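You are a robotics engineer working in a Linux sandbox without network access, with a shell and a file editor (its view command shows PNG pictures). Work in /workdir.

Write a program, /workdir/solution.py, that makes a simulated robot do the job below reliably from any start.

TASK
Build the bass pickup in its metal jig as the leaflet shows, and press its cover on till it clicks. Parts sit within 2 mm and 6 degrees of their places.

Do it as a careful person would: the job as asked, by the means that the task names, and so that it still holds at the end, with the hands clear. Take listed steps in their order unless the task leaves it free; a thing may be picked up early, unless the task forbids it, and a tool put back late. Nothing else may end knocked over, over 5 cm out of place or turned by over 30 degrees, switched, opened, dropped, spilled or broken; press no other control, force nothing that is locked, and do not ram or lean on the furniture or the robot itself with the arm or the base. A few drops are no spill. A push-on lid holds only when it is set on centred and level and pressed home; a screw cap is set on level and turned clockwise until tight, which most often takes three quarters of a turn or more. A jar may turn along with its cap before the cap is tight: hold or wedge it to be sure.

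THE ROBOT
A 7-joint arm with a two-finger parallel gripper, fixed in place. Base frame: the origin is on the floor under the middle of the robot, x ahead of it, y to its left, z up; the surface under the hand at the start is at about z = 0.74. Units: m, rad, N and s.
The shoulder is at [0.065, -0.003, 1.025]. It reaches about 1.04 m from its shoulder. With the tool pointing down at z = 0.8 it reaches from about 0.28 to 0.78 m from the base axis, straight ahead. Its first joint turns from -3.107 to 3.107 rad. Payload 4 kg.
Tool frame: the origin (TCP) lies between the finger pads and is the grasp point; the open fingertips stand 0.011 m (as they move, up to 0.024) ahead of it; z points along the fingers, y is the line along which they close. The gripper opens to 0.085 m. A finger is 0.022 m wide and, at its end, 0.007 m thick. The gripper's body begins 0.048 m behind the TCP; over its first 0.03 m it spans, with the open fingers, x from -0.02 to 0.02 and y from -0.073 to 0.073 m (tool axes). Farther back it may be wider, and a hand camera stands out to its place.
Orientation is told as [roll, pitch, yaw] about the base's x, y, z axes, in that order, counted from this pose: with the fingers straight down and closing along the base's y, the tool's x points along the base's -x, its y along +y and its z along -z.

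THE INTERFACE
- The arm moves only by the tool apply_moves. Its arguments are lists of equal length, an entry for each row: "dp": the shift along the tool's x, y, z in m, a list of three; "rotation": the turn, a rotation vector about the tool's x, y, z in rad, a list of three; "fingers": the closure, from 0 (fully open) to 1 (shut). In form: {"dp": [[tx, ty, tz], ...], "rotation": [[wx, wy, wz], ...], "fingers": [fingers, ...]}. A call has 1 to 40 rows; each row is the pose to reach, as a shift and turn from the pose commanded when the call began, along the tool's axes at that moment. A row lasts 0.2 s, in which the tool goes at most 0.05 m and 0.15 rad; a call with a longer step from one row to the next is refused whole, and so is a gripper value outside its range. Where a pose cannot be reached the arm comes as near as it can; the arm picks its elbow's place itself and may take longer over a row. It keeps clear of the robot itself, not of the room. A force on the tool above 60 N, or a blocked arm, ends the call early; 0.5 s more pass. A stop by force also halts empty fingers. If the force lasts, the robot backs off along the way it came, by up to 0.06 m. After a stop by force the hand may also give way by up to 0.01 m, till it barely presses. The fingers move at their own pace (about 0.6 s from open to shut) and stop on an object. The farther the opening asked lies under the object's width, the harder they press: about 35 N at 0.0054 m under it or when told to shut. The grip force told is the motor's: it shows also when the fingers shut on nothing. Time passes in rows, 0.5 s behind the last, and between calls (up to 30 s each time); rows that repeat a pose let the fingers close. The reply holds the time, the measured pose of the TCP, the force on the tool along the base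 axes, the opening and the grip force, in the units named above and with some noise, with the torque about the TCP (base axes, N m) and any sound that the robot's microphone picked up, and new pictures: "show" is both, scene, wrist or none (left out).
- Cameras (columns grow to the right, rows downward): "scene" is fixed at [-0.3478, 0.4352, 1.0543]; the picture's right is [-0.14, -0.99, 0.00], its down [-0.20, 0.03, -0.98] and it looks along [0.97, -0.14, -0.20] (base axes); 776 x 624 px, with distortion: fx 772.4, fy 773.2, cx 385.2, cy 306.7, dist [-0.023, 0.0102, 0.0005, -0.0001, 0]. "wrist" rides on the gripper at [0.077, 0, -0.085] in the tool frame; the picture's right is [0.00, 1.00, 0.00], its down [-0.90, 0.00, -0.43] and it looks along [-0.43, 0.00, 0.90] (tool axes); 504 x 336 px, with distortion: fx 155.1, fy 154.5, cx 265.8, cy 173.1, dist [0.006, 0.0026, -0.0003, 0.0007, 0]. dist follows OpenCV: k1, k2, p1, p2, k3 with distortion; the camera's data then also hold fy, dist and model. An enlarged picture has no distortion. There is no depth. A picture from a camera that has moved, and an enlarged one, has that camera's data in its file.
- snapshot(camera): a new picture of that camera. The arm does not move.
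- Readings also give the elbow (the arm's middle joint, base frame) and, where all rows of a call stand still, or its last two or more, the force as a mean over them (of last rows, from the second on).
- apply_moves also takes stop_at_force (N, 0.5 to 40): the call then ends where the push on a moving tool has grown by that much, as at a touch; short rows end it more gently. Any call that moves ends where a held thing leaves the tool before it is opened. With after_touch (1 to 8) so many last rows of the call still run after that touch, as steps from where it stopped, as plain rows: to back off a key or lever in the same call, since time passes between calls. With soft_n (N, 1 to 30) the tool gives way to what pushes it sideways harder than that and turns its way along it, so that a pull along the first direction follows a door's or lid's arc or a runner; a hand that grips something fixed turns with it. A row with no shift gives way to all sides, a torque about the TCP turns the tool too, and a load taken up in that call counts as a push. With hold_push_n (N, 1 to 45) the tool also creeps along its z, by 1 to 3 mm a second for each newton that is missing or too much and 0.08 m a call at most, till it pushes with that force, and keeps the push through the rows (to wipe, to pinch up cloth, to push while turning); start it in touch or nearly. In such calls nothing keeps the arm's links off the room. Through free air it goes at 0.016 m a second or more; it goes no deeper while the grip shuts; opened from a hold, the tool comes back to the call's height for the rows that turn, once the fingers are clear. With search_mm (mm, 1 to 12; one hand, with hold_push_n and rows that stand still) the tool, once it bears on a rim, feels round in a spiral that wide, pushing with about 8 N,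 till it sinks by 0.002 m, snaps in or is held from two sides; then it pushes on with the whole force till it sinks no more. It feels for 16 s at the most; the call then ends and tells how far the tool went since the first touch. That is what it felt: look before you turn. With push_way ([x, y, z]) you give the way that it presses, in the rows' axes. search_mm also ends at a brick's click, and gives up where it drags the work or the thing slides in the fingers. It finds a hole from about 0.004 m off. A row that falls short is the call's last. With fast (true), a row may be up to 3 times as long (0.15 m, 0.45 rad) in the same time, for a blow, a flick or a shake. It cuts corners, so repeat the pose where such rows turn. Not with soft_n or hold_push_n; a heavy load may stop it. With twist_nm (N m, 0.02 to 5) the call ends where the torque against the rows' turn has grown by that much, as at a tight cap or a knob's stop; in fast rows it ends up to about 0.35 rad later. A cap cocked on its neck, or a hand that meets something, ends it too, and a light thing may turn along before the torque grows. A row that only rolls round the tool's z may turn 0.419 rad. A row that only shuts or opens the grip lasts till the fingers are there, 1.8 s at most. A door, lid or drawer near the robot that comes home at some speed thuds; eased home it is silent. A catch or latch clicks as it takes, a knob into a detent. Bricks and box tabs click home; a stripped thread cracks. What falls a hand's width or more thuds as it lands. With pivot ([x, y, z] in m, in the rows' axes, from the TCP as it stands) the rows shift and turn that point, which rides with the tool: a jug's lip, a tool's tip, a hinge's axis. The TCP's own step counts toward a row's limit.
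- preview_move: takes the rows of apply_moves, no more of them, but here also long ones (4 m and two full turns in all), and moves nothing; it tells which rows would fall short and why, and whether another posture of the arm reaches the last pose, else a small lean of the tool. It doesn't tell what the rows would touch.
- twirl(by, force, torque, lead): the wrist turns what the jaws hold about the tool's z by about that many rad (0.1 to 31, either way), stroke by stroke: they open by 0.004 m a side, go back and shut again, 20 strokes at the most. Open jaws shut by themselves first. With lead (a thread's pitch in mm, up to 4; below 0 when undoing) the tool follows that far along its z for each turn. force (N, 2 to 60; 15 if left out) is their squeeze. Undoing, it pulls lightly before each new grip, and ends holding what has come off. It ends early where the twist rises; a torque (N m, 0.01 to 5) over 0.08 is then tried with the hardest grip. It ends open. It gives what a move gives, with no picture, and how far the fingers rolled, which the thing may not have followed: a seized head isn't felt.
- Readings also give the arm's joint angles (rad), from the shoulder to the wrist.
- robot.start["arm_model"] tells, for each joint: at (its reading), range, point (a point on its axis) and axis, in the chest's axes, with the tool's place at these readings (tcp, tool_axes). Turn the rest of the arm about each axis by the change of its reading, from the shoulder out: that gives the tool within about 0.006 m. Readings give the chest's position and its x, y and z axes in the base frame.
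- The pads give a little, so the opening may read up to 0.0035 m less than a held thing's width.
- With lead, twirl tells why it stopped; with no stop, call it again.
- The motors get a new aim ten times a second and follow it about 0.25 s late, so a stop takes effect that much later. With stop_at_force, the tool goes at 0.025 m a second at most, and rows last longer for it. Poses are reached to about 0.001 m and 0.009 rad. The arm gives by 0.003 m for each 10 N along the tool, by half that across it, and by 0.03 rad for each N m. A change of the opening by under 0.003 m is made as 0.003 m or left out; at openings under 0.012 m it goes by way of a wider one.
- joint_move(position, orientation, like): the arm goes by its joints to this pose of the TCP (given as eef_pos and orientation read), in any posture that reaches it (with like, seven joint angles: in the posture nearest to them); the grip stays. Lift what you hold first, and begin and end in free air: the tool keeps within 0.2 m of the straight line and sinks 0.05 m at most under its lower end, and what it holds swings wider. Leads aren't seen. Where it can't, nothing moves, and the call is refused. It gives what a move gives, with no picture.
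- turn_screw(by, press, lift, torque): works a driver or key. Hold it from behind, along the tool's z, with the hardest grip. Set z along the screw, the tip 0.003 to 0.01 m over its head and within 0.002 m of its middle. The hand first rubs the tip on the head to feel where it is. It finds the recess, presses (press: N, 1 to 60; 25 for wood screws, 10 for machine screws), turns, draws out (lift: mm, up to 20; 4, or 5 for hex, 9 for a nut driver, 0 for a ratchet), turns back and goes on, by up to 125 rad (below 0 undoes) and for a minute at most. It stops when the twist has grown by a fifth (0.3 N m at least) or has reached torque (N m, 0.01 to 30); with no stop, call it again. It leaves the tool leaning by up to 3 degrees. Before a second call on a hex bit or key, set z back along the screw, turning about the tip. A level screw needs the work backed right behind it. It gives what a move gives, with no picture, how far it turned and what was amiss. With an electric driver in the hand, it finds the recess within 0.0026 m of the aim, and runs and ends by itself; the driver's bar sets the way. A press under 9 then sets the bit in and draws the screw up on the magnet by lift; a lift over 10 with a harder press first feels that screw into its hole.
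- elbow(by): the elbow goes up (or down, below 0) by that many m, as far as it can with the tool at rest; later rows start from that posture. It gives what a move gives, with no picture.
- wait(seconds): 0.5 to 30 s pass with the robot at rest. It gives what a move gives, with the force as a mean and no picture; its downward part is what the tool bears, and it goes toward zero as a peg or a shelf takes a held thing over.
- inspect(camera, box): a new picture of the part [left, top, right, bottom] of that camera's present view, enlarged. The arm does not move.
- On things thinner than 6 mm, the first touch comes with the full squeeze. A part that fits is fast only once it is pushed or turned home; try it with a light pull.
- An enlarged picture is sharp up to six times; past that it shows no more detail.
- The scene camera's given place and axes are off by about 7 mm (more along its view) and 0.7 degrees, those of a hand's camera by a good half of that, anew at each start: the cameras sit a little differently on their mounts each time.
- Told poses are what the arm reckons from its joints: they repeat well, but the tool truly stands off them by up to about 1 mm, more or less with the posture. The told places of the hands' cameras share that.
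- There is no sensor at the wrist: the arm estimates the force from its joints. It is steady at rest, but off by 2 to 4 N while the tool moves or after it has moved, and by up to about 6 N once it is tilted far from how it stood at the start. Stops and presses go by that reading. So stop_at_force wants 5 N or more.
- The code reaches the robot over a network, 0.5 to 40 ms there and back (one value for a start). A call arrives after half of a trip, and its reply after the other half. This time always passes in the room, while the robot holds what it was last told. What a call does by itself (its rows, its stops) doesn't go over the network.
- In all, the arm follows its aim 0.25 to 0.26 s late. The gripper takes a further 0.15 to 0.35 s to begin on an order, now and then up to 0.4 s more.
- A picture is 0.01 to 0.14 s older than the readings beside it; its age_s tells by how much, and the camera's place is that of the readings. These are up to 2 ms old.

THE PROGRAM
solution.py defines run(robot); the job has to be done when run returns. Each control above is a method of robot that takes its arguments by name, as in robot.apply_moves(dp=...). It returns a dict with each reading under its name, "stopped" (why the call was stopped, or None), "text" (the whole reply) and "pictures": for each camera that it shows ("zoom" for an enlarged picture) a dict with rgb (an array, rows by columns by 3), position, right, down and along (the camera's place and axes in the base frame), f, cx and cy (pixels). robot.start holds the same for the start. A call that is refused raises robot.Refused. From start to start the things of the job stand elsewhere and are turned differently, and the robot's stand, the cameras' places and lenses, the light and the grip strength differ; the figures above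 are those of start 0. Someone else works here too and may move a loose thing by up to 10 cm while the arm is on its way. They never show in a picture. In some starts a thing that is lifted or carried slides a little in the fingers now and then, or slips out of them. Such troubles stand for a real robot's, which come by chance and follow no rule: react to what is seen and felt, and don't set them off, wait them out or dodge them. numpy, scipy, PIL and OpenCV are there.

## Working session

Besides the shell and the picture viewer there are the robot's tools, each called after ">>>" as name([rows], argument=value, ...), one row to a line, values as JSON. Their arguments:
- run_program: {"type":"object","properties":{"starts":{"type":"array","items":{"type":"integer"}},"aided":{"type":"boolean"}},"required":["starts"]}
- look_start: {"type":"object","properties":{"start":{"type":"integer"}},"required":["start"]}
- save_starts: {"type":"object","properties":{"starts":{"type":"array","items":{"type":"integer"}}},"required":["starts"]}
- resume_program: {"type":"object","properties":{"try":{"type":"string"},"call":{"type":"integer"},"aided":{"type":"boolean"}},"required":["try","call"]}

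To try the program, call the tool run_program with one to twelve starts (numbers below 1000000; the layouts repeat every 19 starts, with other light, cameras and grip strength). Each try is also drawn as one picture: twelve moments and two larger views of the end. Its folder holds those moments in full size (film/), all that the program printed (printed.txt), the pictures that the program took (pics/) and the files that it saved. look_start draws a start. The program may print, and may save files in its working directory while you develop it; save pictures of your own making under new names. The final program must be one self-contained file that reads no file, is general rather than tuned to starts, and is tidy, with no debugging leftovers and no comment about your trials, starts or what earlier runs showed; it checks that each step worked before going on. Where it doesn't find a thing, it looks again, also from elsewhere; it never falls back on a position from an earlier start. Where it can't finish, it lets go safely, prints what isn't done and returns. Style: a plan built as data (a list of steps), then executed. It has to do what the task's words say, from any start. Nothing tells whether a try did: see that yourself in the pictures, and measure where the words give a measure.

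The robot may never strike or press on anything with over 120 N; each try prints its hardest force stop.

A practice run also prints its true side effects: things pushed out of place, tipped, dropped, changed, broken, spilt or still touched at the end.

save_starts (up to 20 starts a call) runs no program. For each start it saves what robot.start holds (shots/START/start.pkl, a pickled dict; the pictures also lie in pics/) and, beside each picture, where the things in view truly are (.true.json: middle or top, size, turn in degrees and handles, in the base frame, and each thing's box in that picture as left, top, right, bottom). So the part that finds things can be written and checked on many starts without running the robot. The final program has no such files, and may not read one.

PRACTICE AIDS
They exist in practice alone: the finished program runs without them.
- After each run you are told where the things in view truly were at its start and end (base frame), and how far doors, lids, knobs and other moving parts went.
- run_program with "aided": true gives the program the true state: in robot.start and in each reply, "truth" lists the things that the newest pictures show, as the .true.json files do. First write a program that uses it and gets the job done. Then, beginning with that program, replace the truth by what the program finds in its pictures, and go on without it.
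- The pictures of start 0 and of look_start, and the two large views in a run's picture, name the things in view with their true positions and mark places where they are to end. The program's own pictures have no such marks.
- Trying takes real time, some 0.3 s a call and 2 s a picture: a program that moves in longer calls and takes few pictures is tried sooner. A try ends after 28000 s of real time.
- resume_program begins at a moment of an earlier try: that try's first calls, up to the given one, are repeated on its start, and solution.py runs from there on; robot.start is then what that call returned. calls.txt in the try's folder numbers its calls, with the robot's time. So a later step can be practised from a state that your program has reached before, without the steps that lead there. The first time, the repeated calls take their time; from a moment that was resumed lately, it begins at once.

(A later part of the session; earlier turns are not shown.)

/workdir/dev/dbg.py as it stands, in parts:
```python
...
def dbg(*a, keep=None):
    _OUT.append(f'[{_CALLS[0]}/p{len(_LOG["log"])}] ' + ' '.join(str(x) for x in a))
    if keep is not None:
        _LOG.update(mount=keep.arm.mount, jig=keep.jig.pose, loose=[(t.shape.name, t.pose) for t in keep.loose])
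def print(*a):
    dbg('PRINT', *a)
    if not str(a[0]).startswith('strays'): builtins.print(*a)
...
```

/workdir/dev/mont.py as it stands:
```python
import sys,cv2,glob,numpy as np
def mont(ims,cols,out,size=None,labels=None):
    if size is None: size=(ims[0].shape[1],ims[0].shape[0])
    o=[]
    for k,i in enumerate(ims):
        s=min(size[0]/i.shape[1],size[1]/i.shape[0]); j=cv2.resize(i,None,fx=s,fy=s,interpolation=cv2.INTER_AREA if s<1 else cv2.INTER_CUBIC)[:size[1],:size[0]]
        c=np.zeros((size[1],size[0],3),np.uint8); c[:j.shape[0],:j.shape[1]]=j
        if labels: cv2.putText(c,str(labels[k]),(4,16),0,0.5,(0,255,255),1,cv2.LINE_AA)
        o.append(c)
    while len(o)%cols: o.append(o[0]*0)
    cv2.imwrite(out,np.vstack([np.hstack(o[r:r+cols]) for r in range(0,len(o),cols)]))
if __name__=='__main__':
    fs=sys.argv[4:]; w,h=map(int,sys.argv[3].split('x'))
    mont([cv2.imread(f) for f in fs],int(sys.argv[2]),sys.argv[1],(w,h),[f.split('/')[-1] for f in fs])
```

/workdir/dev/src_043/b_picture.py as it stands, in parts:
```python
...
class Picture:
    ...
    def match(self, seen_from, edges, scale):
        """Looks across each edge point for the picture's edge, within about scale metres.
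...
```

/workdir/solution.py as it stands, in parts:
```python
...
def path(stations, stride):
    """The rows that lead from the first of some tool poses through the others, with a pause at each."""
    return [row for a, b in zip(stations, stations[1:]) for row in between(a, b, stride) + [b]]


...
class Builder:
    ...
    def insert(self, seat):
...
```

```bash
cd /workdir; cp dev/final_043.py solution.py; for r in 044_start108 044_start1023; do echo $r; grep -E '=====|lower|felt|   !|PRINT|seated' runs/$r/dbg.txt | sed -n '/pole 3 of the front/,/the cover/p' | cut -c1-200; done; echo; grep -h -c felt runs/04[01]_start*/dbg.txt | tr '\n' ' '; echo; for f in runs/04[014]_start*/dbg.txt; do awk -v f=$f '/=====/{s=$0} /felt/{print f, s, $0}' $f; done | cut -c1-260
```

```text
044_start108
[272/p69] ===== set in pole 3 of the front bobbin
[285/p72] lower 16.0 short -0.1 [-0.07 -0.28] [-0.4  0.4 -0.2] None
[286/p72] lower 9.5 short 0.3 [-0.14 -0.21] [-1.   0.5  0.3] None
[289/p73] seated [-0.14 -0.14 -0.05  0.   -0.   -0.  ] 0.97
[293/p73] ===== set in pole 4 of the front bobbin
[316/p75]    ! stopped in row 7: the held thing left the tool; the commanded pose is now the measured one None 
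[316/p75] PRINT Trying to set in pole 4 of the front bobbin: the pole piece left the fingers.
[337/p81] lower 16.0 short 0.1 [-0.01  0.41] [-0.5  0.4 -0.5] None
[338/p81] lower 10.0 short -0.4 [-0.04  0.16] [-0.5  0.3 -0.9] None
[341/p82] seated [ 0.27 -0.19  0.08  0.    0.    0.  ] 0.96
[345/p82] ===== set in the cover
044_start1023
[275/p70] ===== set in pole 3 of the front bobbin
[284/p71]    ! stopped in row 4: the held thing left the tool; the commanded pose is now the measured one None 
[284/p71] PRINT Trying to set in pole 3 of the front bobbin: the pole piece left the fingers.
[318/p78] lower 16.0 short -0.0 [-0.11  0.27] [ 0.2 -2.7  2.3] None
[319/p78] lower 10.0 short 0.4 [0.24 0.2 ] [ 0.6 -1.4  2.5] None
[322/p79] seated [-0.04  0.    0.12  0.   -0.    0.  ] 0.91
[326/p79] ===== set in pole 4 of the front bobbin
[368/p84] lower 16.0 short 0.2 [-0.32 -0.22] [ 2.8 -1.3 -0.4] None
[369/p84] lower 8.5 short 0.0 [-0.32 -0.08] [ 2.4 -0.7  0.9] None
[372/p85] seated [ 0.43 -0.02  0.23  0.    0.   -0.  ] 0.93
[376/p85] ===== set in the cover

1 1 1 0 0 0 1 0 0 0 1 0 1 1 1 0 0 0 2 1 2 2 
runs/040_start1031/dbg.txt [290/p71] ===== set in pole 4 of the front bobbin [304/p74] felt [ 2.05 -1.97  9.57  1.05  0.88  0.15] [0.1 0.3 1.1] stopped in row 3: it sank and bears again, or is held from two sides; the commanded pose is now the measured one
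runs/040_start1033/dbg.txt [295/p72] ===== set in pole 4 of the front bobbin [309/p75] felt [ 1.78 -1.91  8.24  0.41 -0.1  -0.07] [0.4 0.6 2.7] stopped in row 3: it sank and bears again, or is held from two sides; the commanded pose is now the measured one
runs/040_start1045/dbg.txt [220/p66] ===== set in pole 4 of the rear bobbin [234/p69] felt [ 2.43 -1.22  8.47  1.18  0.75  0.81] [0.9 1.7 1. ] stopped in row 3: it sank and bears again, or is held from two sides; the commanded pose is now the measured one
runs/040_start1085/dbg.txt [265/p71] ===== set in pole 4 of the rear bobbin [279/p74] felt [ 1.85 -1.42  8.41  0.54  0.16  0.01] [0.3 0.  0.8] stopped in row 3: it sank and bears again, or is held from two sides; the commanded pose is now the measured one
runs/041_start76/dbg.txt [192/p55] ===== set in pole 4 of the rear bobbin [206/p58] felt [ 0.81 -1.59  8.71  0.6  -0.3  -0.02] [0.7 0.6 0.3] stopped in row 3: it sank and bears again, or is held from two sides; the commanded pose is now the measured one
runs/041_start78/dbg.txt [306/p72] ===== set in pole 4 of the front bobbin [334/p76] felt [ 1.1   0.07  9.42 -0.03  0.39  0.01] [-0.1  0.5  2. ] stopped in row 3: it sank and bears again, or is held from two sides; the commanded pose is now the measured one
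runs/041_start79/dbg.txt [67/p30] ===== set in the ferrite bar [80/p33] felt [ 0.2  -1.16  1.89  1.05  1.67 -0.01] [0.7 1.  2.1] stopped in row 3: it sank and bears again, or is held from two sides; the commanded pose is now the measured one
runs/041_start80/dbg.txt [70/p30] ===== set in the ferrite bar [83/p33] felt [-0.11 -0.1   1.62  0.93  1.77  1.52] [-1.2 -0.2  1.4] stopped in row 3: it sank and bears again, or is held from two sides; the commanded pose is now the measured one
runs/041_start85/dbg.txt [50/p25] ===== set in the baseplate [64/p28] felt [ 1.19 -0.54 -0.58  0.62  0.83  0.22] [-0.1  0.1 -0.7] stopped in row 3: it sank and bears again, or is held from two sides; the commanded pose is now the measured one
runs/041_start85/dbg.txt [327/p79] ===== set in pole 4 of the front bobbin [341/p82] felt [ 1.54 -1.62 10.14  0.56  0.4  -0.03] [ 0.1 -1.5  0.7] stopped in row 3: it sank and bears again, or is held from two sides; the commanded pose is now the measured one
runs/041_start86/dbg.txt [138/p41] ===== set in the front bobbin [166/p45] felt [-0.08 -0.05  6.27  0.7   0.26 -0.15] [-0.6 -0.8  0.9] stopped in row 3: it sank and bears again, or is held from two sides; the commanded pose is now the measured one
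runs/041_start87/dbg.txt [255/p66] ===== set in pole 3 of the front bobbin [269/p69] felt [-0.96  0.25  8.73  0.04 -0.39  0.21] [0.1 1.4 1.7] stopped in row 3: it sank and bears again, or is held from two sides; the commanded pose is now the measured one
runs/041_start87/dbg.txt [276/p70] ===== set in pole 4 of the front bobbin [290/p73] felt [ 1.99 -2.    7.98  0.46 -0.28 -0.05] [ 0.2 -0.3  1.8] stopped in row 3: it sank and bears again, or is held from two sides; the commanded pose is now the measured one
runs/041_start88/dbg.txt [108/p38] ===== set in the front bobbin [122/p41] felt [ 0.73  0.18  5.6   0.12 -0.22  0.23] [-0.8  1.   1.3] stopped in row 3: it sank and bears again, or is held from two sides; the commanded pose is now the measured one
runs/041_start88/dbg.txt [276/p70] ===== set in pole 4 of the front bobbin [290/p73] felt [ 2.42 -0.24  9.06  0.31  1.44  0.27] [-0.6  0.9  1.5] stopped in row 3: it sank and bears again, or is held from two sides; the commanded pose is now the measured one
runs/044_start1023/dbg.txt [49/p25] ===== set in the baseplate [63/p28] felt [ 1.35 -0.47 -0.05  0.69  0.01 -0.59] [0.5 0.5 2. ] stopped in row 3: it sank and bears again, or is held from two sides; the commanded pose is now the measured one
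runs/044_start1023/dbg.txt [71/p32] ===== set in the ferrite bar [86/p36] felt [-1.68  0.55  1.51 -0.18  0.35  0.18] [-1.3 -1.   0.5] stopped in row 3: it sank and bears again, or is held from two sides; the commanded pose is now the measured one
runs/044_start1023/dbg.txt [212/p58] ===== set in pole 4 of the rear bobbin [226/p61] felt [ 2.74 -0.95  8.28  0.54  0.03 -0.13] [ 0.7 -0.5  1.1] stopped in row 3: it sank and bears again, or is held from two sides; the commanded pose is now the measured one
runs/044_start108/dbg.txt [251/p65] ===== set in pole 2 of the front bobbin [265/p68] felt [ 0.92 -2.09 10.21  1.57  0.04 -0.73] [0.9 0.6 0.2] stopped in row 3: it sank and bears again, or is held from two sides; the commanded pose is now the measured one
```

```bash
cd /workdir; show(){ echo "== $1"; awk -v a=$2 -v b=$3 '{split($1,q,/[\[\/]/); if (q[2]>=a && q[2]<=b) print}' runs/$1/dbg.txt | grep -E 'held|guide|off|lower|felt|seated|touch' | sed -E 's/  +/ /g; s/\[ /[/g; s/stopped in row/row/; s/; the commanded.*//' | cut -c1-150; }; show 040_start1031 298 312; show 040_start1033 303 316; show 040_start1045 228 240; show 041_start87 284 297; show 044_start1023 220 233
```

```text
== 040_start1031
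[300/p73] held [0.5 0.19 0.02 -0.03 0.21 0. ] 0.67
[300/p73] guide [-1.52 1.49 0. 0. -0. 0.02] 0.66
[300/p73] off [1.61 -1.89 31. -0.14 -0. -0.01]
[302/p74] held [0.06 -0.04 0.01 0.01 0.08 -0. ] 0.71
[302/p74] guide [-1.7 1.55 -0. -0. -0. -0.02] 0.69
[302/p74] off [0.3 0.12 21.82 -0.02 0.19 0.01]
[303/p74] lower 16.0 short 2.5 [0.31 0.19] [-1.2 -3. 5.2] None
[304/p74] ! row 3: it sank and bears again, or is held from two sides
[304/p74] felt [2.05 -1.97 9.57 1.05 0.88 0.15] [0.1 0.3 1.1] row 3: it sank and bears again, or is held from two sides
[307/p75] guide [-0.45 -0.03 0. 0. -0. 0.05] 0.67
[307/p75] seated [0. -0.05 -0.02 0. -0. -0. ] 0.97
[310/p75] touch 0.3 [-1.7 -2.7 5.9]
== 040_start1033
[305/p74] held [0.03 0.25 0.04 -0.14 -0.07 -0. ] 0.79
[305/p74] guide [-1.17 1.33 0. 0. -0. 0.02] 0.7
[305/p74] off [1.04 -1.03 31.24 -0.14 -0.25 -0.02]
[307/p75] held [-0.15 0.06 -0. 0.04 0.08 -0. ] 0.76
[307/p75] guide [-1.04 1.38 -0. 0. -0. 0.01] 0.7
[307/p75] off [-0.41 0.29 21.54 0.3 0.01 -0.07]
[308/p75] lower 16.0 short 3.9 [-0.41 1.2 ] [-2.4 -0.6 8.6] None
[309/p75] ! row 3: it sank and bears again, or is held from two sides
[309/p75] felt [1.78 -1.91 8.24 0.41 -0.1 -0.07] [0.4 0.6 2.7] row 3: it sank and bears again, or is held from two sides
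[312/p76] guide [0.14 1.03 -0. 0. -0. -0.01] 0.75
[312/p76] seated [0.48 -0.36 0.38 -0. 0. -0. ] 0.97
[315/p76] touch 0.2 [-2. -2. 8.5]
== 040_start1045
[230/p68] held [0.05 0.26 0.06 0.04 0.08 -0. ] 0.77
[230/p68] guide [-0.72 0.41 -0. 0. -0. 0.03] 0.63
[230/p68] off [0.65 -0. 31.16 -0.01 -0.03 -0.1 ]
[232/p69] held [-0.04 0.02 0.01 0.05 0.03 -0. ] 0.76
[232/p69] guide [-0.46 0.25 0. 0. -0. 0.02] 0.57
[232/p69] off [-0.28 0.53 22.56 0.04 0. -0.1 ]
[233/p69] lower 16.0 short 3.9 [-0.28 0.64] [-0.8 0.8 4.7] None
[234/p69] ! row 3: it sank and bears again, or is held from two sides
[234/p69] felt [2.43 -1.22 8.47 1.18 0.75 0.81] [0.9 1.7 1. ] row 3: it sank and bears again, or is held from two sides
[237/p70] guide [0.89 -0.82 0. -0. -0. -0.01] 0.73
[237/p70] seated [0.42 0.21 0.17 -0. 0. -0. ] 0.97
[240/p70] touch 0.4 [0.6 -0.9 3.6]
== 041_start87
[286/p72] held [0.17 0.13 0.04 0.04 0.21 -0. ] 0.74
[286/p72] guide [-1.46 0.96 0.01 0. -0. 0.01] 0.7
[286/p72] off [1.2 -0.81 30.83 0.16 0.21 -0.08]
[288/p73] held [-0.08 0.02 -0.01 0.01 0.03 -0. ] 0.75
[288/p73] guide [-1.5 1. 0. 0. 0. -0.02] 0.73
[288/p73] off [-0.1 0.58 21.73 0.17 0.24 -0.05]
[289/p73] lower 16.0 short 3.6 [-0.45 0.79] [-1.6 -0.2 10.1] None
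[290/p73] ! row 3: it sank and bears again, or is held from two sides
[290/p73] felt [1.99 -2. 7.98 0.46 -0.28 -0.05] [0.2 -0.3 1.8] row 3: it sank and bears again, or is held from two sides
[293/p74] guide [0.13 -0.87 -0. -0. -0. 0.01] 0.75
[293/p74] seated [0.44 -0.01 0.29 -0. 0. -0. ] 0.94
[296/p74] touch 0.3 [-0.8 -0.1 11.1]
== 044_start1023
[222/p60] held [0.31 0.42 0.07 0.04 0.1 -0. ] 0.76
[222/p60] guide [-0.81 0.51 -0. 0. -0. -0.01] 0.73
[222/p60] off [0.58 -0.4 30.48 0.04 0.22 0.01]
[224/p61] held [0.04 0.05 0. 0.04 -0.08 0. ] 0.73
[224/p61] guide [-0.74 0.84 -0. 0. -0. 0.01] 0.6
[224/p61] off [0.2 0.4 21.58 0.08 0.14 -0.02]
[225/p61] lower 16.0 short 3.9 [0.07 0.97] [0.2 -0.7 5.8] None
[226/p61] ! row 3: it sank and bears again, or is held from two sides
[226/p61] felt [2.74 -0.95 8.28 0.54 0.03 -0.13] [0.7 -0.5 1.1] row 3: it sank and bears again, or is held from two sides
[229/p62] guide [0.63 -0.33 0. -0. 0. -0.01] 0.72
[229/p62] seated [0.44 -0.06 0.3 -0. 0. 0. ] 0.94
[232/p62] touch 0.4 [-0.2 -0.8 8.1]
```

```bash
cd /workdir; cat > dev/z3.py <<'E'
import glob,re,sys,numpy as np,collections
np.set_printoptions(precision=2,suppress=True,linewidth=200)
num=lambda s:[float(x) for x in re.findall(r'-?\d+\.?\d*(?:e-?\d+)?',s)]
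R=collections.defaultdict(list)
for f in sorted(sum([glob.glob(f'runs/{p}_start*/dbg.txt') for p in sys.argv[1:]],[])):
    for blk in open(f).read().split('=====')[1:]:
        m=re.match(r' set in pole (\d) of the (\w+)',blk)
        if not m or 'PRINT T' in blk: continue
        L=[l.split('] ',1)[1] for l in blk.split('\n')[1:] if '] ' in l]
        k=next(i for i,l in enumerate(L) if l.startswith('lower'))
        g0=num([l for l in L[:k] if l.startswith('guide')][-1]); off=num([l for l in L[:k] if l.startswith('off')][-1])
        g1=num([l for l in L[k:] if l.startswith('guide')][-1]); se=num([l for l in L[k:] if l.startswith('seated')][-1])
        lo=num(L[k]); felt=any(l.startswith('felt') for l in L)
        R[int(m[1])].append([felt,*g0[:2],*(np.array(g1[:2])-g0[:2]),*lo[2:4],*se[:2],lo[1],*off[3:5],g0[6]])
print('cols: felt g0x g0y dgx dgy lowx lowy seatx seaty short tiltx tilty q')
for k in sorted(R):
    a=np.array(R[k],float); ok=a[a[:,0]==0]; bad=a[a[:,0]==1]
    print(k,len(a),'felt',len(bad)); print('  mean',ok.mean(0)); print('  sd  ',ok.std(0))
    for b in bad: print('  bad ',b)
E
python3 dev/z3.py 040 041 044 030 029 028 | cut -c1-140
```

```text
cols: felt g0x g0y dgx dgy lowx lowy seatx seaty short tiltx tilty q
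1 77 felt 0
  mean [ 0.    0.33  0.48 -0.15 -0.03 -0.01  0.04  0.01 -0.01 -0.21 -0.02 -0.07  0.83]
  sd   [0.   0.47 0.47 0.21 0.21 0.24 0.29 0.15 0.19 0.35 0.18 0.17 0.03]
2 76 felt 1
  mean [ 0.    0.2   0.54 -0.12 -0.03  0.02 -0.02  0.01  0.04 -0.25 -0.    0.01  0.77]
  sd   [0.   0.48 0.45 0.23 0.32 0.29 0.26 0.16 0.19 0.28 0.18 0.19 0.03]
  bad  [ 1.   -0.39  1.09  0.36 -1.77  0.07  0.27  0.31 -0.15  3.    0.09 -0.06  0.82]
3 80 felt 1
  mean [ 0.    0.14  0.56 -0.37 -0.03  0.08  0.    0.27  0.01 -0.18  0.01 -0.03  0.82]
  sd   [0.   0.49 0.48 0.29 0.32 0.25 0.27 0.2  0.2  0.32 0.18 0.19 0.03]
  bad  [ 1.   -0.39  1.06 -0.57 -0.45  0.45  1.03  0.25  0.06  4.6   0.27 -0.33  0.84]
4 77 felt 11
  mean [ 0.   -0.24  0.55 -0.24 -0.12  0.18 -0.05  0.29 -0.   -0.21  0.   -0.04  0.62]
  sd   [0.   0.63 0.52 0.38 0.31 0.26 0.28 0.22 0.19 0.38 0.17 0.17 0.05]
  bad  [ 1.    0.1   0.78  0.63 -0.44 -1.05  0.32 -0.04 -0.27  3.8  -0.18 -0.08  0.61]
  bad  [ 1.   -1.7   1.55  1.25 -1.58  0.31  0.19  0.   -0.05  2.5  -0.02  0.19  0.69]
  bad  [ 1.   -1.04  1.38  1.18 -0.35 -0.41  1.2   0.48 -0.36  3.9   0.3   0.01  0.7 ]
  bad  [ 1.   -0.46  0.25  1.35 -1.07 -0.28  0.64  0.42  0.21  3.9   0.04  0.    0.57]
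  bad  [ 1.   -0.92  0.67  0.54 -1.62  0.02  0.81  0.41  0.15  3.7   0.14 -0.24  0.62]
  bad  [ 1.   -0.01  0.36 -0.28 -1.26 -0.82  0.67  0.52  0.25  3.8  -0.2   0.27  0.67]
  bad  [ 1.   -0.1   0.54  0.63 -0.02 -0.73  0.71 -0.01  0.15  3.8  -0.14  0.16  0.59]
  bad  [ 1.   -1.59  1.91  0.71 -1.98 -0.65  0.82 -0.18 -0.32  3.8  -0.01 -0.29  0.56]
  bad  [ 1.   -1.5   1.    1.63 -1.87 -0.45  0.79  0.44 -0.01  3.6   0.17  0.24  0.73]
  bad  [ 1.   -1.33  0.59  1.49 -0.56 -0.42  0.94  0.26 -0.25  3.6  -0.14  0.12  0.56]
  bad  [ 1.   -0.74  0.84  1.37 -1.17  0.07  0.97  0.44 -0.06  3.9   0.08  0.14  0.6 ]
```

```bash
cd /workdir; cmp solution.py runs/043_start99/solution.py && echo identical; grep -n -i -E 'dbg|truth|_LOG|open\(|pickle' solution.py
```

```text
identical
```

>>> run_program(starts=[109,110,111,112,113,114,115,116,117,130,131,132], aided=false)

```text
start 109: the program ran to its end; ended at 547 s after 360 calls; force stops 0; side effects: none; picture: runs/045_start109/film.png
truly, at the start (base frame, m): brass baseplate middle [0.266, 0.313, 0.751], turned 73.0 degrees; grey ferrite bar middle [0.456, 0.53, 0.744], turned -142.0 degrees; wound bobbin middle [0.258, 0.638, 0.746], turned 36.0 degrees; wound bobbin middle [0.202, 0.558, 0.746], turned 92.0 degrees; steel pole piece middle [0.341, 0.202, 0.751], turned -80.0 degrees; steel pole piece middle [0.225, 0.384, 0.751], turned -113.0 degrees; steel pole piece middle [0.616, 0.28, 0.751], turned 173.0 degrees; steel pole piece middle [0.626, 0.326, 0.751], turned -64.0 degrees; steel pole piece middle [0.202, 0.477, 0.751], turned -53.0 degrees; steel pole piece middle [0.357, 0.349, 0.751], turned 83.0 degrees; steel pole piece middle [0.528, 0.455, 0.751], turned 123.0 degrees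; steel pole piece middle [0.324, 0.413, 0.751], turned 26.0 degrees; cream bass pickup cover middle [0.522, 0.214, 0.751], turned 145.0 degrees; hand brush middle [-0.021, 0.664, 0.889], turned -43.0 degrees
truly, at the end (base frame, m): brass baseplate middle [0.363, 0.476, 0.769], turned 135.0 degrees; wound bobbin middle [0.355, 0.469, 0.775], turned 135.0 degrees; wound bobbin middle [0.371, 0.484, 0.775], turned 135.0 degrees; steel pole piece middle [0.362, 0.462, 0.772], turned -72.0 degrees; steel pole piece middle [0.375, 0.448, 0.772], turned -120.0 degrees; steel pole piece middle [0.335, 0.489, 0.772], turned -179.0 degrees; steel pole piece middle [0.391, 0.464, 0.772], turned -59.0 degrees; steel pole piece middle [0.364, 0.491, 0.772], turned -59.0 degrees; steel pole piece middle [0.35, 0.504, 0.772], turned 83.0 degrees; steel pole piece middle [0.377, 0.477, 0.772], turned 117.0 degrees; steel pole piece middle [0.348, 0.475, 0.772], turned 91.0 degrees; cream bass pickup cover middle [0.363, 0.476, 0.772], turned 135.0 degrees; pole block middle [0.43, 0.324, 0.748], turned -45.0 degrees; bass pickup leaflet middle [0.614, 0.597, 0.873], turned -47.0 degrees
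Trying to set in the ferrite bar: the fingers did not close on the ferrite bar.
The pickup is built and its cover has clicked.

start 110: the program ran to its end; ended at 571 s after 356 calls; force stops 0; side effects: none; picture: runs/045_start110/film.png
truly, at the start (base frame, m): brass baseplate middle [0.367, 0.475, 0.751], turned -156.0 degrees; grey ferrite bar middle [0.393, 0.168, 0.744], turned -6.0 degrees; wound bobbin middle [0.346, 0.608, 0.746], turned -82.0 degrees; wound bobbin middle [0.364, 0.294, 0.746], turned 138.0 degrees; steel pole piece middle [0.446, 0.239, 0.751], turned 154.0 degrees; steel pole piece middle [0.255, 0.378, 0.751], turned -158.0 degrees; steel pole piece middle [0.537, 0.33, 0.751], turned 111.0 degrees; steel pole piece middle [0.476, 0.074, 0.751], turned 168.0 degrees; steel pole piece middle [0.358, 0.368, 0.751], turned 156.0 degrees; steel pole piece middle [0.429, 0.212, 0.751], turned -37.0 degrees; steel pole piece middle [0.309, 0.37, 0.751], turned -107.0 degrees; steel pole piece middle [0.444, 0.285, 0.751], turned -100.0 degrees; cream bass pickup cover middle [0.657, 0.147, 0.751], turned 38.0 degrees; hand brush middle [0.085, 0.558, 0.889], turned -43.0 degrees; pole block middle [0.536, 0.218, 0.748], turned -45.0 degrees
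truly, at the end (base frame, m): brass baseplate middle [0.469, 0.37, 0.769], turned -45.0 degrees; wound bobbin middle [0.461, 0.363, 0.775], turned 135.0 degrees; wound bobbin middle [0.476, 0.378, 0.775], turned 135.0 degrees; steel pole piece middle [0.468, 0.356, 0.772], turned 149.0 degrees; steel pole piece middle [0.454, 0.37, 0.772], turned -109.0 degrees; steel pole piece middle [0.441, 0.383, 0.772], turned 109.0 degrees; steel pole piece middle [0.483, 0.372, 0.772], turned -180.0 degrees; steel pole piece middle [0.456, 0.399, 0.772], turned 149.0 degrees; steel pole piece middle [0.481, 0.343, 0.772], turned 4.0 degrees; steel pole piece middle [0.497, 0.358, 0.772], turned -127.0 degrees; steel pole piece middle [0.47, 0.385, 0.772], turned -108.0 degrees; cream bass pickup cover middle [0.469, 0.37, 0.772], turned 135.0 degrees; pole block middle [0.536, 0.218, 0.748], turned -45.0 degrees; bass pickup leaflet middle [0.71, 0.489, 0.873], turned -57.0 degrees
The pickup is built and its cover has clicked.

start 111: the program ran to its end; ended at 625 s after 378 calls; force stops 0; side effects: none; picture: runs/045_start111/film.png
truly, at the start (base frame, m): brass baseplate middle [0.338, 0.609, 0.751], turned 15.0 degrees; grey ferrite bar middle [0.271, 0.47, 0.744], turned 26.0 degrees; wound bobbin middle [0.206, 0.586, 0.746], turned -150.0 degrees; wound bobbin middle [0.362, 0.329, 0.746], turned -121.0 degrees; steel pole piece middle [0.56, 0.593, 0.751], turned 7.0 degrees; steel pole piece middle [0.218, 0.536, 0.751], turned 170.0 degrees; steel pole piece middle [0.678, 0.331, 0.751], turned 6.0 degrees; steel pole piece middle [0.464, 0.409, 0.751], turned 25.0 degrees; steel pole piece middle [0.645, 0.358, 0.751],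 turned 57.0 degrees; steel pole piece middle [0.556, 0.545, 0.751], turned -143.0 degrees; steel pole piece middle [0.649, 0.5, 0.751], turned 65.0 degrees; steel pole piece middle [0.383, 0.422, 0.751], turned -62.0 degrees; cream bass pickup cover middle [0.605, 0.465, 0.751], turned -36.0 degrees
truly, at the end (base frame, m): brass baseplate middle [0.469, 0.512, 0.769], turned -45.0 degrees; wound bobbin middle [0.461, 0.504, 0.775], turned -45.0 degrees; wound bobbin middle [0.477, 0.52, 0.775], turned -45.0 degrees; steel pole piece middle [0.454, 0.511, 0.772], turned 34.0 degrees; steel pole piece middle [0.468, 0.497, 0.772], turned -33.0 degrees; steel pole piece middle [0.484, 0.513, 0.772], turned -3.0 degrees; steel pole piece middle [0.47, 0.527, 0.772], turned 27.0 degrees; steel pole piece middle [0.456, 0.54, 0.772], turned 57.0 degrees; steel pole piece middle [0.481, 0.484, 0.772], turned -174.0 degrees; steel pole piece middle [0.441, 0.524, 0.772], turned 63.0 degrees; steel pole piece middle [0.497, 0.5, 0.772], turned -56.0 degrees; cream bass pickup cover middle [0.469, 0.512, 0.772], turned -45.0 degrees; pole block middle [0.536, 0.359, 0.748], turned -45.0 degrees; bass pickup leaflet middle [0.666, 0.674, 0.873], turned -47.0 degrees
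The pickup is built and its cover has clicked.

start 112: the program ran to its end; ended at 587 s after 354 calls; force stops 0; side effects: none; picture: runs/045_start112/film.png
truly, at the start (base frame, m): brass baseplate middle [0.375, 0.309, 0.751], turned -148.0 degrees; grey ferrite bar middle [0.266, 0.391, 0.744], turned -38.0 degrees; wound bobbin middle [0.456, 0.223, 0.746], turned 48.0 degrees; wound bobbin middle [0.34, 0.514, 0.746], turned -148.0 degrees; steel pole piece middle [0.49, 0.308, 0.751], turned 144.0 degrees; steel pole piece middle [0.61, 0.312, 0.751], turned 92.0 degrees; steel pole piece middle [0.654, 0.373, 0.751], turned 23.0 degrees; steel pole piece middle [0.669, 0.181, 0.751], turned 48.0 degrees; steel pole piece middle [0.617, 0.375, 0.751], turned -175.0 degrees; steel pole piece middle [0.5, 0.14, 0.751], turned 60.0 degrees; steel pole piece middle [0.747, 0.2, 0.751], turned -68.0 degrees; cream bass pickup cover middle [0.7, 0.101, 0.751], turned -124.0 degrees; pole block middle [0.607, 0.218, 0.748], turned -45.0 degrees
truly, at the end (base frame, m): brass baseplate middle [0.54, 0.37, 0.769], turned -44.0 degrees; wound bobbin middle [0.547, 0.378, 0.775], turned 135.0 degrees; wound bobbin middle [0.532, 0.362, 0.775], turned -45.0 degrees; steel pole piece middle [0.54, 0.385, 0.772], turned 149.0 degrees; steel pole piece middle [0.512, 0.382, 0.772], turned -136.0 degrees; steel pole piece middle [0.554, 0.371, 0.772], turned 91.0 degrees; steel pole piece middle [0.552, 0.342, 0.772], turned 30.0 degrees; steel pole piece middle [0.527, 0.398, 0.772], turned 43.0 degrees; steel pole piece middle [0.525, 0.368, 0.772], turned -100.0 degrees; steel pole piece middle [0.568, 0.358, 0.772], turned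 60.0 degrees; steel pole piece middle [0.539, 0.355, 0.772], turned -60.0 degrees; cream bass pickup cover middle [0.54, 0.37, 0.772], turned -45.0 degrees; pole block middle [0.607, 0.218, 0.748], turned -45.0 degrees
The pickup is built and its cover has clicked.

start 113: the program ran to its end; ended at 547 s after 358 calls; force stops 0; side effects: none; picture: runs/045_start113/film.png
truly, at the start (base frame, m): brass baseplate middle [0.538, 0.592, 0.751], turned 142.0 degrees; grey ferrite bar middle [0.333, 0.387, 0.744], turned -47.0 degrees; wound bobbin middle [0.25, 0.447, 0.746], turned -26.0 degrees; wound bobbin middle [0.318, 0.598, 0.746], turned -59.0 degrees; steel pole piece middle [0.696, 0.27, 0.751], turned 41.0 degrees; steel pole piece middle [0.653, 0.432, 0.751], turned 22.0 degrees; steel pole piece middle [0.595, 0.525, 0.751], turned 114.0 degrees; steel pole piece middle [0.662, 0.373, 0.751], turned -76.0 degrees; steel pole piece middle [0.355, 0.409, 0.751], turned -130.0 degrees; steel pole piece middle [0.423, 0.358, 0.751], turned 18.0 degrees; steel pole piece middle [0.458, 0.567, 0.751], turned 73.0 degrees; steel pole piece middle [0.412, 0.291, 0.751], turned 121.0 degrees; cream bass pickup cover middle [0.49, 0.212, 0.751], turned 159.0 degrees; pole block middle [0.571, 0.324, 0.748], turned -45.0 degrees
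truly, at the end (base frame, m): brass baseplate middle [0.504, 0.476, 0.769], turned 135.0 degrees; wound bobbin middle [0.512, 0.484, 0.775], turned 135.0 degrees; wound bobbin middle [0.496, 0.469, 0.775], turned 135.0 degrees; steel pole piece middle [0.516, 0.448, 0.772], turned 30.0 degrees; steel pole piece middle [0.489, 0.475, 0.772], turned 3.0 degrees; steel pole piece middle [0.476, 0.489, 0.772], turned -178.0 degrees; steel pole piece middle [0.503, 0.462, 0.772], turned 0.0 degrees; steel pole piece middle [0.492, 0.505, 0.772], turned -138.0 degrees; steel pole piece middle [0.505, 0.491, 0.772], turned 30.0 degrees; steel pole piece middle [0.532, 0.464, 0.772], turned 62.0 degrees; steel pole piece middle [0.519, 0.478, 0.772], turned 120.0 degrees; cream bass pickup cover middle [0.504, 0.476, 0.772], turned 135.0 degrees; pole block middle [0.571, 0.324, 0.748], turned -45.0 degrees
The pickup is built and its cover has clicked.

start 114: the program ran to its end; ended at 503 s after 334 calls; force stops 0; side effects: none; picture: runs/045_start114/film.png
truly, at the start (base frame, m): brass baseplate middle [0.451, 0.611, 0.751], turned -157.0 degrees; grey ferrite bar middle [0.387, 0.45, 0.744], turned 131.0 degrees; wound bobbin middle [0.365, 0.357, 0.746], turned 36.0 degrees; wound bobbin middle [0.341, 0.56, 0.746], turned -169.0 degrees; steel pole piece middle [0.32, 0.38, 0.751], turned -56.0 degrees; steel pole piece middle [0.674, 0.423, 0.751], turned 147.0 degrees; steel pole piece middle [0.566, 0.557, 0.751], turned -130.0 degrees; steel pole piece middle [0.543, 0.524, 0.751], turned 120.0 degrees; steel pole piece middle [0.457, 0.404, 0.751], turned 81.0 degrees; steel pole piece middle [0.593, 0.197, 0.751],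 turned 175.0 degrees; steel pole piece middle [0.681, 0.25, 0.751], turned -70.0 degrees; steel pole piece middle [0.389, 0.526, 0.751], turned -66.0 degrees; cream bass pickup cover middle [0.442, 0.305, 0.751], turned -134.0 degrees; pole block middle [0.571, 0.324, 0.748], turned -45.0 degrees
truly, at the end (base frame, m): brass baseplate middle [0.504, 0.477, 0.769], turned -45.0 degrees; wound bobbin middle [0.512, 0.484, 0.775], turned 135.0 degrees; wound bobbin middle [0.496, 0.469, 0.775], turned -45.0 degrees; steel pole piece middle [0.505, 0.491, 0.772], turned -64.0 degrees; steel pole piece middle [0.503, 0.462, 0.772], turned 99.0 degrees; steel pole piece middle [0.49, 0.476, 0.772], turned -61.0 degrees; steel pole piece middle [0.476, 0.489, 0.772], turned -153.0 degrees; steel pole piece middle [0.532, 0.464, 0.772], turned 93.0 degrees; steel pole piece middle [0.516, 0.448, 0.772], turned -174.0 degrees; steel pole piece middle [0.519, 0.478, 0.772], turned -59.0 degrees; steel pole piece middle [0.492, 0.505, 0.772], turned -60.0 degrees; cream bass pickup cover middle [0.504, 0.477, 0.772], turned -45.0 degrees; pole block middle [0.571, 0.324, 0.748], turned -45.0 degrees
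The pickup is built and its cover has clicked.

start 115: the program ran to its end; ended at 516 s after 350 calls; force stops 0; side effects: none; picture: runs/045_start115/film.png
truly, at the start (base frame, m): brass baseplate middle [0.522, 0.547, 0.751], turned 111.0 degrees; grey ferrite bar middle [0.45, 0.448, 0.744], turned 152.0 degrees; wound bobbin middle [0.382, 0.511, 0.746], turned -37.0 degrees; wound bobbin middle [0.517, 0.293, 0.746], turned 117.0 degrees; steel pole piece middle [0.351, 0.433, 0.751], turned 52.0 degrees; steel pole piece middle [0.486, 0.496, 0.751], turned 157.0 degrees; steel pole piece middle [0.464, 0.366, 0.751], turned -108.0 degrees; steel pole piece middle [0.418, 0.359, 0.751], turned -21.0 degrees; steel pole piece middle [0.464, 0.204, 0.751], turned -107.0 degrees; steel pole piece middle [0.668, 0.148, 0.751], turned -134.0 degrees; steel pole piece middle [0.404, 0.398, 0.751], turned -167.0 degrees; steel pole piece middle [0.581, 0.109, 0.751], turned 40.0 degrees; cream bass pickup cover middle [0.76, 0.324, 0.751], turned -44.0 degrees; hand brush middle [0.191, 0.594, 0.889], turned -43.0 degrees
truly, at the end (base frame, m): brass baseplate middle [0.575, 0.405, 0.769], turned 135.0 degrees; wound bobbin middle [0.567, 0.398, 0.775], turned 135.0 degrees; wound bobbin middle [0.583, 0.414, 0.775], turned 135.0 degrees; steel pole piece middle [0.547, 0.418, 0.772], turned -153.0 degrees; steel pole piece middle [0.561, 0.405, 0.772], turned 148.0 degrees; steel pole piece middle [0.603, 0.394, 0.772], turned -114.0 degrees; steel pole piece middle [0.574, 0.391, 0.772], turned -20.0 degrees; steel pole piece middle [0.563, 0.434, 0.772], turned -102.0 degrees; steel pole piece middle [0.576, 0.42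, 0.772], turned -127.0 degrees; steel pole piece middle [0.59, 0.407, 0.772], turned -178.0 degrees; steel pole piece middle [0.588, 0.378, 0.772], turned 41.0 degrees; cream bass pickup cover middle [0.575, 0.405, 0.772], turned -45.0 degrees; pole block middle [0.642, 0.253, 0.748], turned -45.0 degrees
The pickup is built and its cover has clicked.

start 116: the program ran to its end; ended at 595 s after 376 calls; force stops 0; side effects: none; picture: runs/045_start116/film.png
truly, at the start (base frame, m): brass baseplate middle [0.546, 0.573, 0.751], turned -41.0 degrees; grey ferrite bar middle [0.268, 0.653, 0.744], turned -88.0 degrees; wound bobbin middle [0.387, 0.327, 0.746], turned -46.0 degrees; wound bobbin middle [0.301, 0.59, 0.746], turned 45.0 degrees; steel pole piece middle [0.346, 0.549, 0.751], turned -53.0 degrees; steel pole piece middle [0.342, 0.498, 0.751], turned 88.0 degrees; steel pole piece middle [0.671, 0.458, 0.751], turned 25.0 degrees; steel pole piece middle [0.57, 0.477, 0.751], turned 146.0 degrees; steel pole piece middle [0.226, 0.431, 0.751], turned -82.0 degrees; steel pole piece middle [0.356, 0.41, 0.751], turned -85.0 degrees; steel pole piece middle [0.365, 0.579, 0.751], turned 143.0 degrees; steel pole piece middle [0.379, 0.619, 0.751], turned -28.0 degrees; cream bass pickup cover middle [0.633, 0.262, 0.751], turned -143.0 degrees; hand brush middle [0.085, 0.7, 0.889], turned -43.0 degrees; pole block middle [0.536, 0.359, 0.748], turned -45.0 degrees
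truly, at the end (base frame, m): brass baseplate middle [0.468, 0.512, 0.769], turned -45.0 degrees; wound bobbin middle [0.476, 0.52, 0.775], turned -45.0 degrees; wound bobbin middle [0.461, 0.504, 0.775], turned 135.0 degrees; steel pole piece middle [0.456, 0.54, 0.772], turned -57.0 degrees; steel pole piece middle [0.47, 0.527, 0.772], turned 94.0 degrees; steel pole piece middle [0.441, 0.524, 0.772], turned 30.0 degrees; steel pole piece middle [0.483, 0.513, 0.772], turned 152.0 degrees; steel pole piece middle [0.454, 0.511, 0.772], turned -45.0 degrees; steel pole piece middle [0.467, 0.497, 0.772], turned -89.0 degrees; steel pole piece middle [0.481, 0.484, 0.772], turned 152.0 degrees; steel pole piece middle [0.497, 0.5, 0.772], turned -27.0 degrees; cream bass pickup cover middle [0.468, 0.512, 0.772], turned -45.0 degrees; pole block middle [0.536, 0.359, 0.748], turned -45.0 degrees; bass pickup leaflet middle [0.7, 0.643, 0.873], turned -40.0 degrees
The pickup is built and its cover has clicked.

start 117: the program ran to its end; ended at 507 s after 336 calls; force stops 0; side effects: none; picture: runs/045_start117/film.png
truly, at the start (base frame, m): brass baseplate middle [0.458, 0.582, 0.751], turned -32.0 degrees; grey ferrite bar middle [0.591, 0.433, 0.744], turned -63.0 degrees; wound bobbin middle [0.38, 0.41, 0.746], turned 137.0 degrees; wound bobbin middle [0.315, 0.369, 0.746], turned -175.0 degrees; steel pole piece middle [0.639, 0.357, 0.751], turned -1.0 degrees; steel pole piece middle [0.255, 0.387, 0.751], turned 172.0 degrees; steel pole piece middle [0.468, 0.33, 0.751], turned -116.0 degrees; steel pole piece middle [0.457, 0.262, 0.751], turned -176.0 degrees; steel pole piece middle [0.425, 0.3, 0.751], turned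 101.0 degrees; steel pole piece middle [0.473, 0.296, 0.751], turned -147.0 degrees; steel pole piece middle [0.415, 0.344, 0.751], turned -74.0 degrees; cream bass pickup cover middle [0.703, 0.316, 0.751], turned -18.0 degrees; hand brush middle [0.12, 0.594, 0.889], turned -43.0 degrees; sponge middle [-0.087, 0.797, 0.866]; maple blank middle [0.109, 0.844, 0.862], turned -45.0 degrees; sanding block middle [-0.029, 0.856, 0.865], turned -39.0 degrees
truly, at the end (base frame, m): brass baseplate middle [0.504, 0.405, 0.769], turned -45.0 degrees; wound bobbin middle [0.512, 0.413, 0.775], turned 135.0 degrees; wound bobbin middle [0.496, 0.398, 0.775], turned 135.0 degrees; steel pole piece middle [0.519, 0.407, 0.772], turned 5.0 degrees; steel pole piece middle [0.49, 0.405, 0.772], turned 144.0 degrees; steel pole piece middle [0.476, 0.418, 0.772], turned 88.0 degrees; steel pole piece middle [0.516, 0.378, 0.772], turned -117.0 degrees; steel pole piece middle [0.532, 0.393, 0.772], turned 176.0 degrees; steel pole piece middle [0.503, 0.391, 0.772], turned 93.0 degrees; steel pole piece middle [0.505, 0.42, 0.772], turned -146.0 degrees; steel pole piece middle [0.492, 0.434, 0.772], turned -89.0 degrees; cream bass pickup cover middle [0.504, 0.405, 0.772], turned -45.0 degrees; pole block middle [0.571, 0.253, 0.748], turned -45.0 degrees
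The pickup is built and its cover has clicked.

start 130: the program ran to its end; ended at 638 s after 380 calls; force stops 0; side effects: none; picture: runs/045_start130/film.png
truly, at the start (base frame, m): brass baseplate middle [0.338, 0.609, 0.751], turned 15.0 degrees; grey ferrite bar middle [0.271, 0.471, 0.744], turned 26.0 degrees; wound bobbin middle [0.206, 0.586, 0.746], turned -150.0 degrees; wound bobbin middle [0.362, 0.329, 0.746], turned -121.0 degrees; steel pole piece middle [0.559, 0.593, 0.751], turned 7.0 degrees; steel pole piece middle [0.218, 0.536, 0.751], turned 170.0 degrees; steel pole piece middle [0.678, 0.331, 0.751], turned 6.0 degrees; steel pole piece middle [0.464, 0.409, 0.751], turned 25.0 degrees; steel pole piece middle [0.645, 0.358, 0.751], turned 57.0 degrees; steel pole piece middle [0.556, 0.545, 0.751], turned -143.0 degrees; steel pole piece middle [0.649, 0.5, 0.751], turned 65.0 degrees; steel pole piece middle [0.383, 0.422, 0.751], turned -62.0 degrees; cream bass pickup cover middle [0.604, 0.465, 0.751], turned -36.0 degrees; pole block middle [0.536, 0.359, 0.748], turned -45.0 degrees
truly, at the end (base frame, m): brass baseplate middle [0.469, 0.512, 0.769], turned -45.0 degrees; wound bobbin middle [0.461, 0.504, 0.775], turned -45.0 degrees; wound bobbin middle [0.477, 0.52, 0.775], turned -45.0 degrees; steel pole piece middle [0.454, 0.511, 0.772], turned 28.0 degrees; steel pole piece middle [0.468, 0.497, 0.772], turned -29.0 degrees; steel pole piece middle [0.497, 0.5, 0.772], turned 2.0 degrees; steel pole piece middle [0.483, 0.513, 0.772], turned 35.0 degrees; steel pole piece middle [0.457, 0.54, 0.772], turned 59.0 degrees; steel pole piece middle [0.481, 0.484, 0.772], turned -111.0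 degrees; steel pole piece middle [0.441, 0.524, 0.772], turned 56.0 degrees; steel pole piece middle [0.47, 0.527, 0.772], turned -56.0 degrees; cream bass pickup cover middle [0.469, 0.512, 0.772], turned -45.0 degrees; pole block middle [0.536, 0.359, 0.748], turned -45.0 degrees; bass pickup leaflet middle [0.666, 0.675, 0.873], turned -47.0 degrees
The pickup is built and its cover has clicked.

start 131: the program ran to its end; ended at 578 s after 349 calls; force stops 0; side effects: none; picture: runs/045_start131/film.png
truly, at the start (base frame, m): brass baseplate middle [0.375, 0.309, 0.751], turned -148.0 degrees; grey ferrite bar middle [0.266, 0.391, 0.744], turned -38.0 degrees; wound bobbin middle [0.456, 0.223, 0.746], turned 48.0 degrees; wound bobbin middle [0.34, 0.514, 0.746], turned -148.0 degrees; steel pole piece middle [0.49, 0.308, 0.751], turned 144.0 degrees; steel pole piece middle [0.3, 0.413, 0.751], turned 58.0 degrees; steel pole piece middle [0.61, 0.312, 0.751], turned 92.0 degrees; steel pole piece middle [0.654, 0.373, 0.751], turned 23.0 degrees; steel pole piece middle [0.669, 0.181, 0.751], turned 48.0 degrees; steel pole piece middle [0.617, 0.375, 0.751], turned -175.0 degrees; steel pole piece middle [0.5, 0.14, 0.751], turned 60.0 degrees; steel pole piece middle [0.747, 0.2, 0.751], turned -68.0 degrees; cream bass pickup cover middle [0.7, 0.101, 0.751], turned -124.0 degrees; hand brush middle [0.156, 0.558, 0.889], turned -43.0 degrees; sponge middle [-0.052, 0.762, 0.866]; maple blank middle [0.144, 0.809, 0.862], turned -45.0 degrees
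truly, at the end (base frame, m): brass baseplate middle [0.539, 0.37, 0.769], turned -45.0 degrees; wound bobbin middle [0.547, 0.378, 0.775], turned 135.0 degrees; wound bobbin middle [0.532, 0.362, 0.775], turned -45.0 degrees; steel pole piece middle [0.554, 0.371, 0.772], turned 149.0 degrees; steel pole piece middle [0.539, 0.356, 0.772], turned 153.0 degrees; steel pole piece middle [0.552, 0.342, 0.772], turned 91.0 degrees; steel pole piece middle [0.568, 0.358, 0.772], turned 28.0 degrees; steel pole piece middle [0.527, 0.398, 0.772], turned 65.0 degrees; steel pole piece middle [0.511, 0.382, 0.772], turned -89.0 degrees; steel pole piece middle [0.541, 0.385, 0.772], turned 62.0 degrees; steel pole piece middle [0.525, 0.369, 0.772], turned -50.0 degrees; cream bass pickup cover middle [0.539, 0.37, 0.772], turned -45.0 degrees; pole block middle [0.607, 0.218, 0.748], turned -45.0 degrees
The pickup is built and its cover has clicked.

start 132: the program ran to its end; ended at 531 s after 355 calls; force stops 0; side effects: none; picture: runs/045_start132/film.png
truly, at the start (base frame, m): brass baseplate middle [0.538, 0.592, 0.751], turned 142.0 degrees; grey ferrite bar middle [0.333, 0.387, 0.744], turned -47.0 degrees; wound bobbin middle [0.25, 0.447, 0.746], turned -26.0 degrees; wound bobbin middle [0.318, 0.598, 0.746], turned -59.0 degrees; steel pole piece middle [0.696, 0.27, 0.751], turned 41.0 degrees; steel pole piece middle [0.653, 0.432, 0.751], turned 22.0 degrees; steel pole piece middle [0.595, 0.525, 0.751], turned 114.0 degrees; steel pole piece middle [0.662, 0.373, 0.751], turned -76.0 degrees; steel pole piece middle [0.355, 0.409, 0.751], turned -130.0 degrees; steel pole piece middle [0.423, 0.358, 0.751], turned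 18.0 degrees; steel pole piece middle [0.458, 0.567, 0.751], turned 73.0 degrees; steel pole piece middle [0.412, 0.291, 0.751], turned 121.0 degrees; cream bass pickup cover middle [0.49, 0.212, 0.751], turned 159.0 degrees; pole block middle [0.571, 0.324, 0.748], turned -45.0 degrees
truly, at the end (base frame, m): brass baseplate middle [0.504, 0.476, 0.769], turned 135.0 degrees; wound bobbin middle [0.512, 0.484, 0.775], turned 135.0 degrees; wound bobbin middle [0.497, 0.468, 0.775], turned 136.0 degrees; steel pole piece middle [0.517, 0.449, 0.772], turned 25.0 degrees; steel pole piece middle [0.49, 0.475, 0.772], turned -6.0 degrees; steel pole piece middle [0.476, 0.489, 0.772], turned 179.0 degrees; steel pole piece middle [0.503, 0.462, 0.772], turned 0.0 degrees; steel pole piece middle [0.532, 0.464, 0.772], turned -124.0 degrees; steel pole piece middle [0.505, 0.491, 0.772], turned 33.0 degrees; steel pole piece middle [0.492, 0.504, 0.772], turned 80.0 degrees; steel pole piece middle [0.519, 0.478, 0.772], turned 120.0 degrees; cream bass pickup cover middle [0.504, 0.476, 0.772], turned 135.0 degrees; pole block middle [0.571, 0.324, 0.748], turned -45.0 degrees
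The pickup is built and its cover has clicked.
```

```bash
cd /workdir; cmp solution.py runs/045_start132/solution.py && echo identical; ls runs/045_start109/film | tr '\n' ' '; python3 - <<'E'
import sys,cv2,glob
sys.path.insert(0,'/workdir/dev')
from mont import *
runs=sorted(glob.glob('runs/043_*')+glob.glob('runs/045_*'))
ims=[cv2.imread(sorted(glob.glob(r+'/pics/*_zoom.png'),key=lambda f:int(f.split('/')[-1].split('_')[0]))[-1]) for r in runs]
mont(ims,6,'v/a.png',(252,168),[r.split('start')[1] for r in runs])
E
cat runs/043_*/printed.txt runs/045_*/printed.txt | sort | uniq -c
```

```text
identical
00_0s.png 01_27s.png 02_46s.png 03_98s.png 04_126s.png 05_167s.png 06_197s.png 07_255s.png 08_318s.png 09_397s.png 10_465s.png 11_547s.png      24 The pickup is built and its cover has clicked.
      1 Trying to set in pole 4 of the front bobbin: pole 4 of the front bobbin does not go in.
      1 Trying to set in pole 4 of the front bobbin: the pole piece left the fingers.
      1 Trying to set in the ferrite bar: the ferrite bar has shifted too far in the fingers.
      2 Trying to set in the ferrite bar: the ferrite bar left the fingers.
      2 Trying to set in the ferrite bar: the fingers did not close on the ferrite bar.
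```

View /workdir/v/a.png

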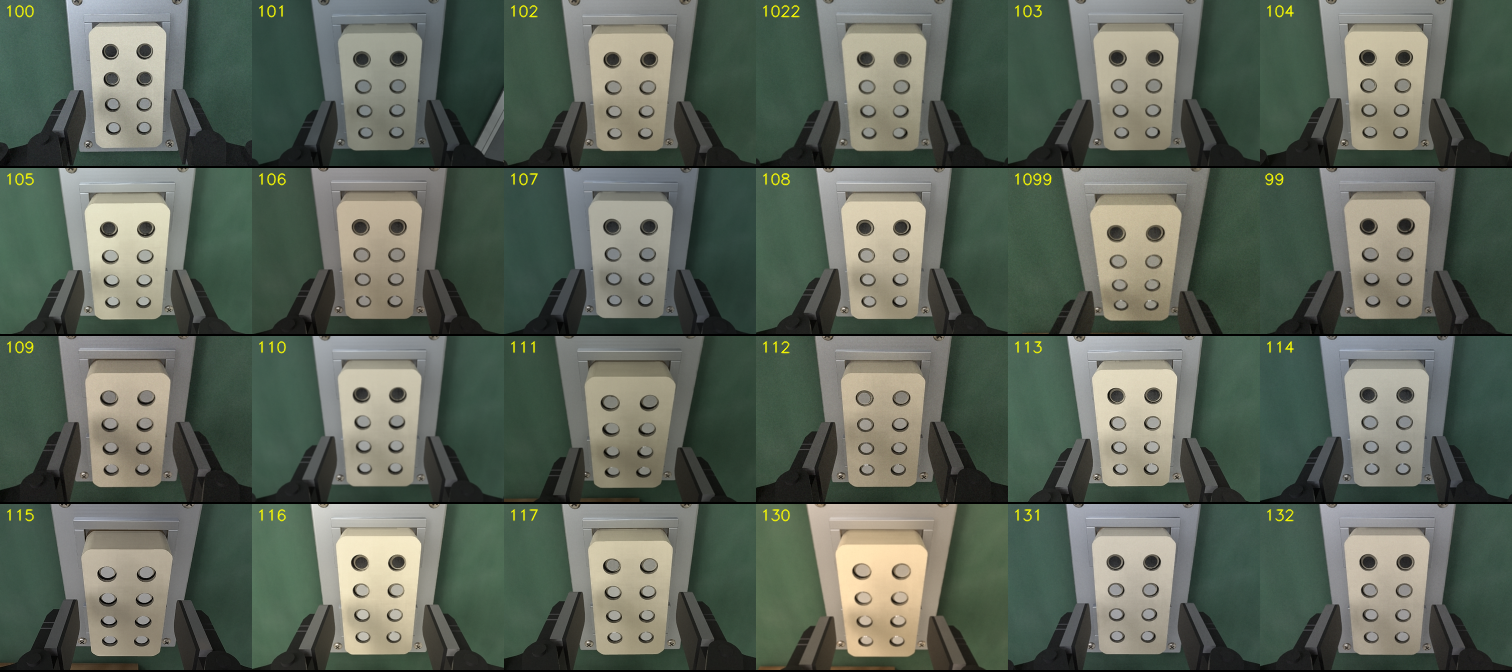

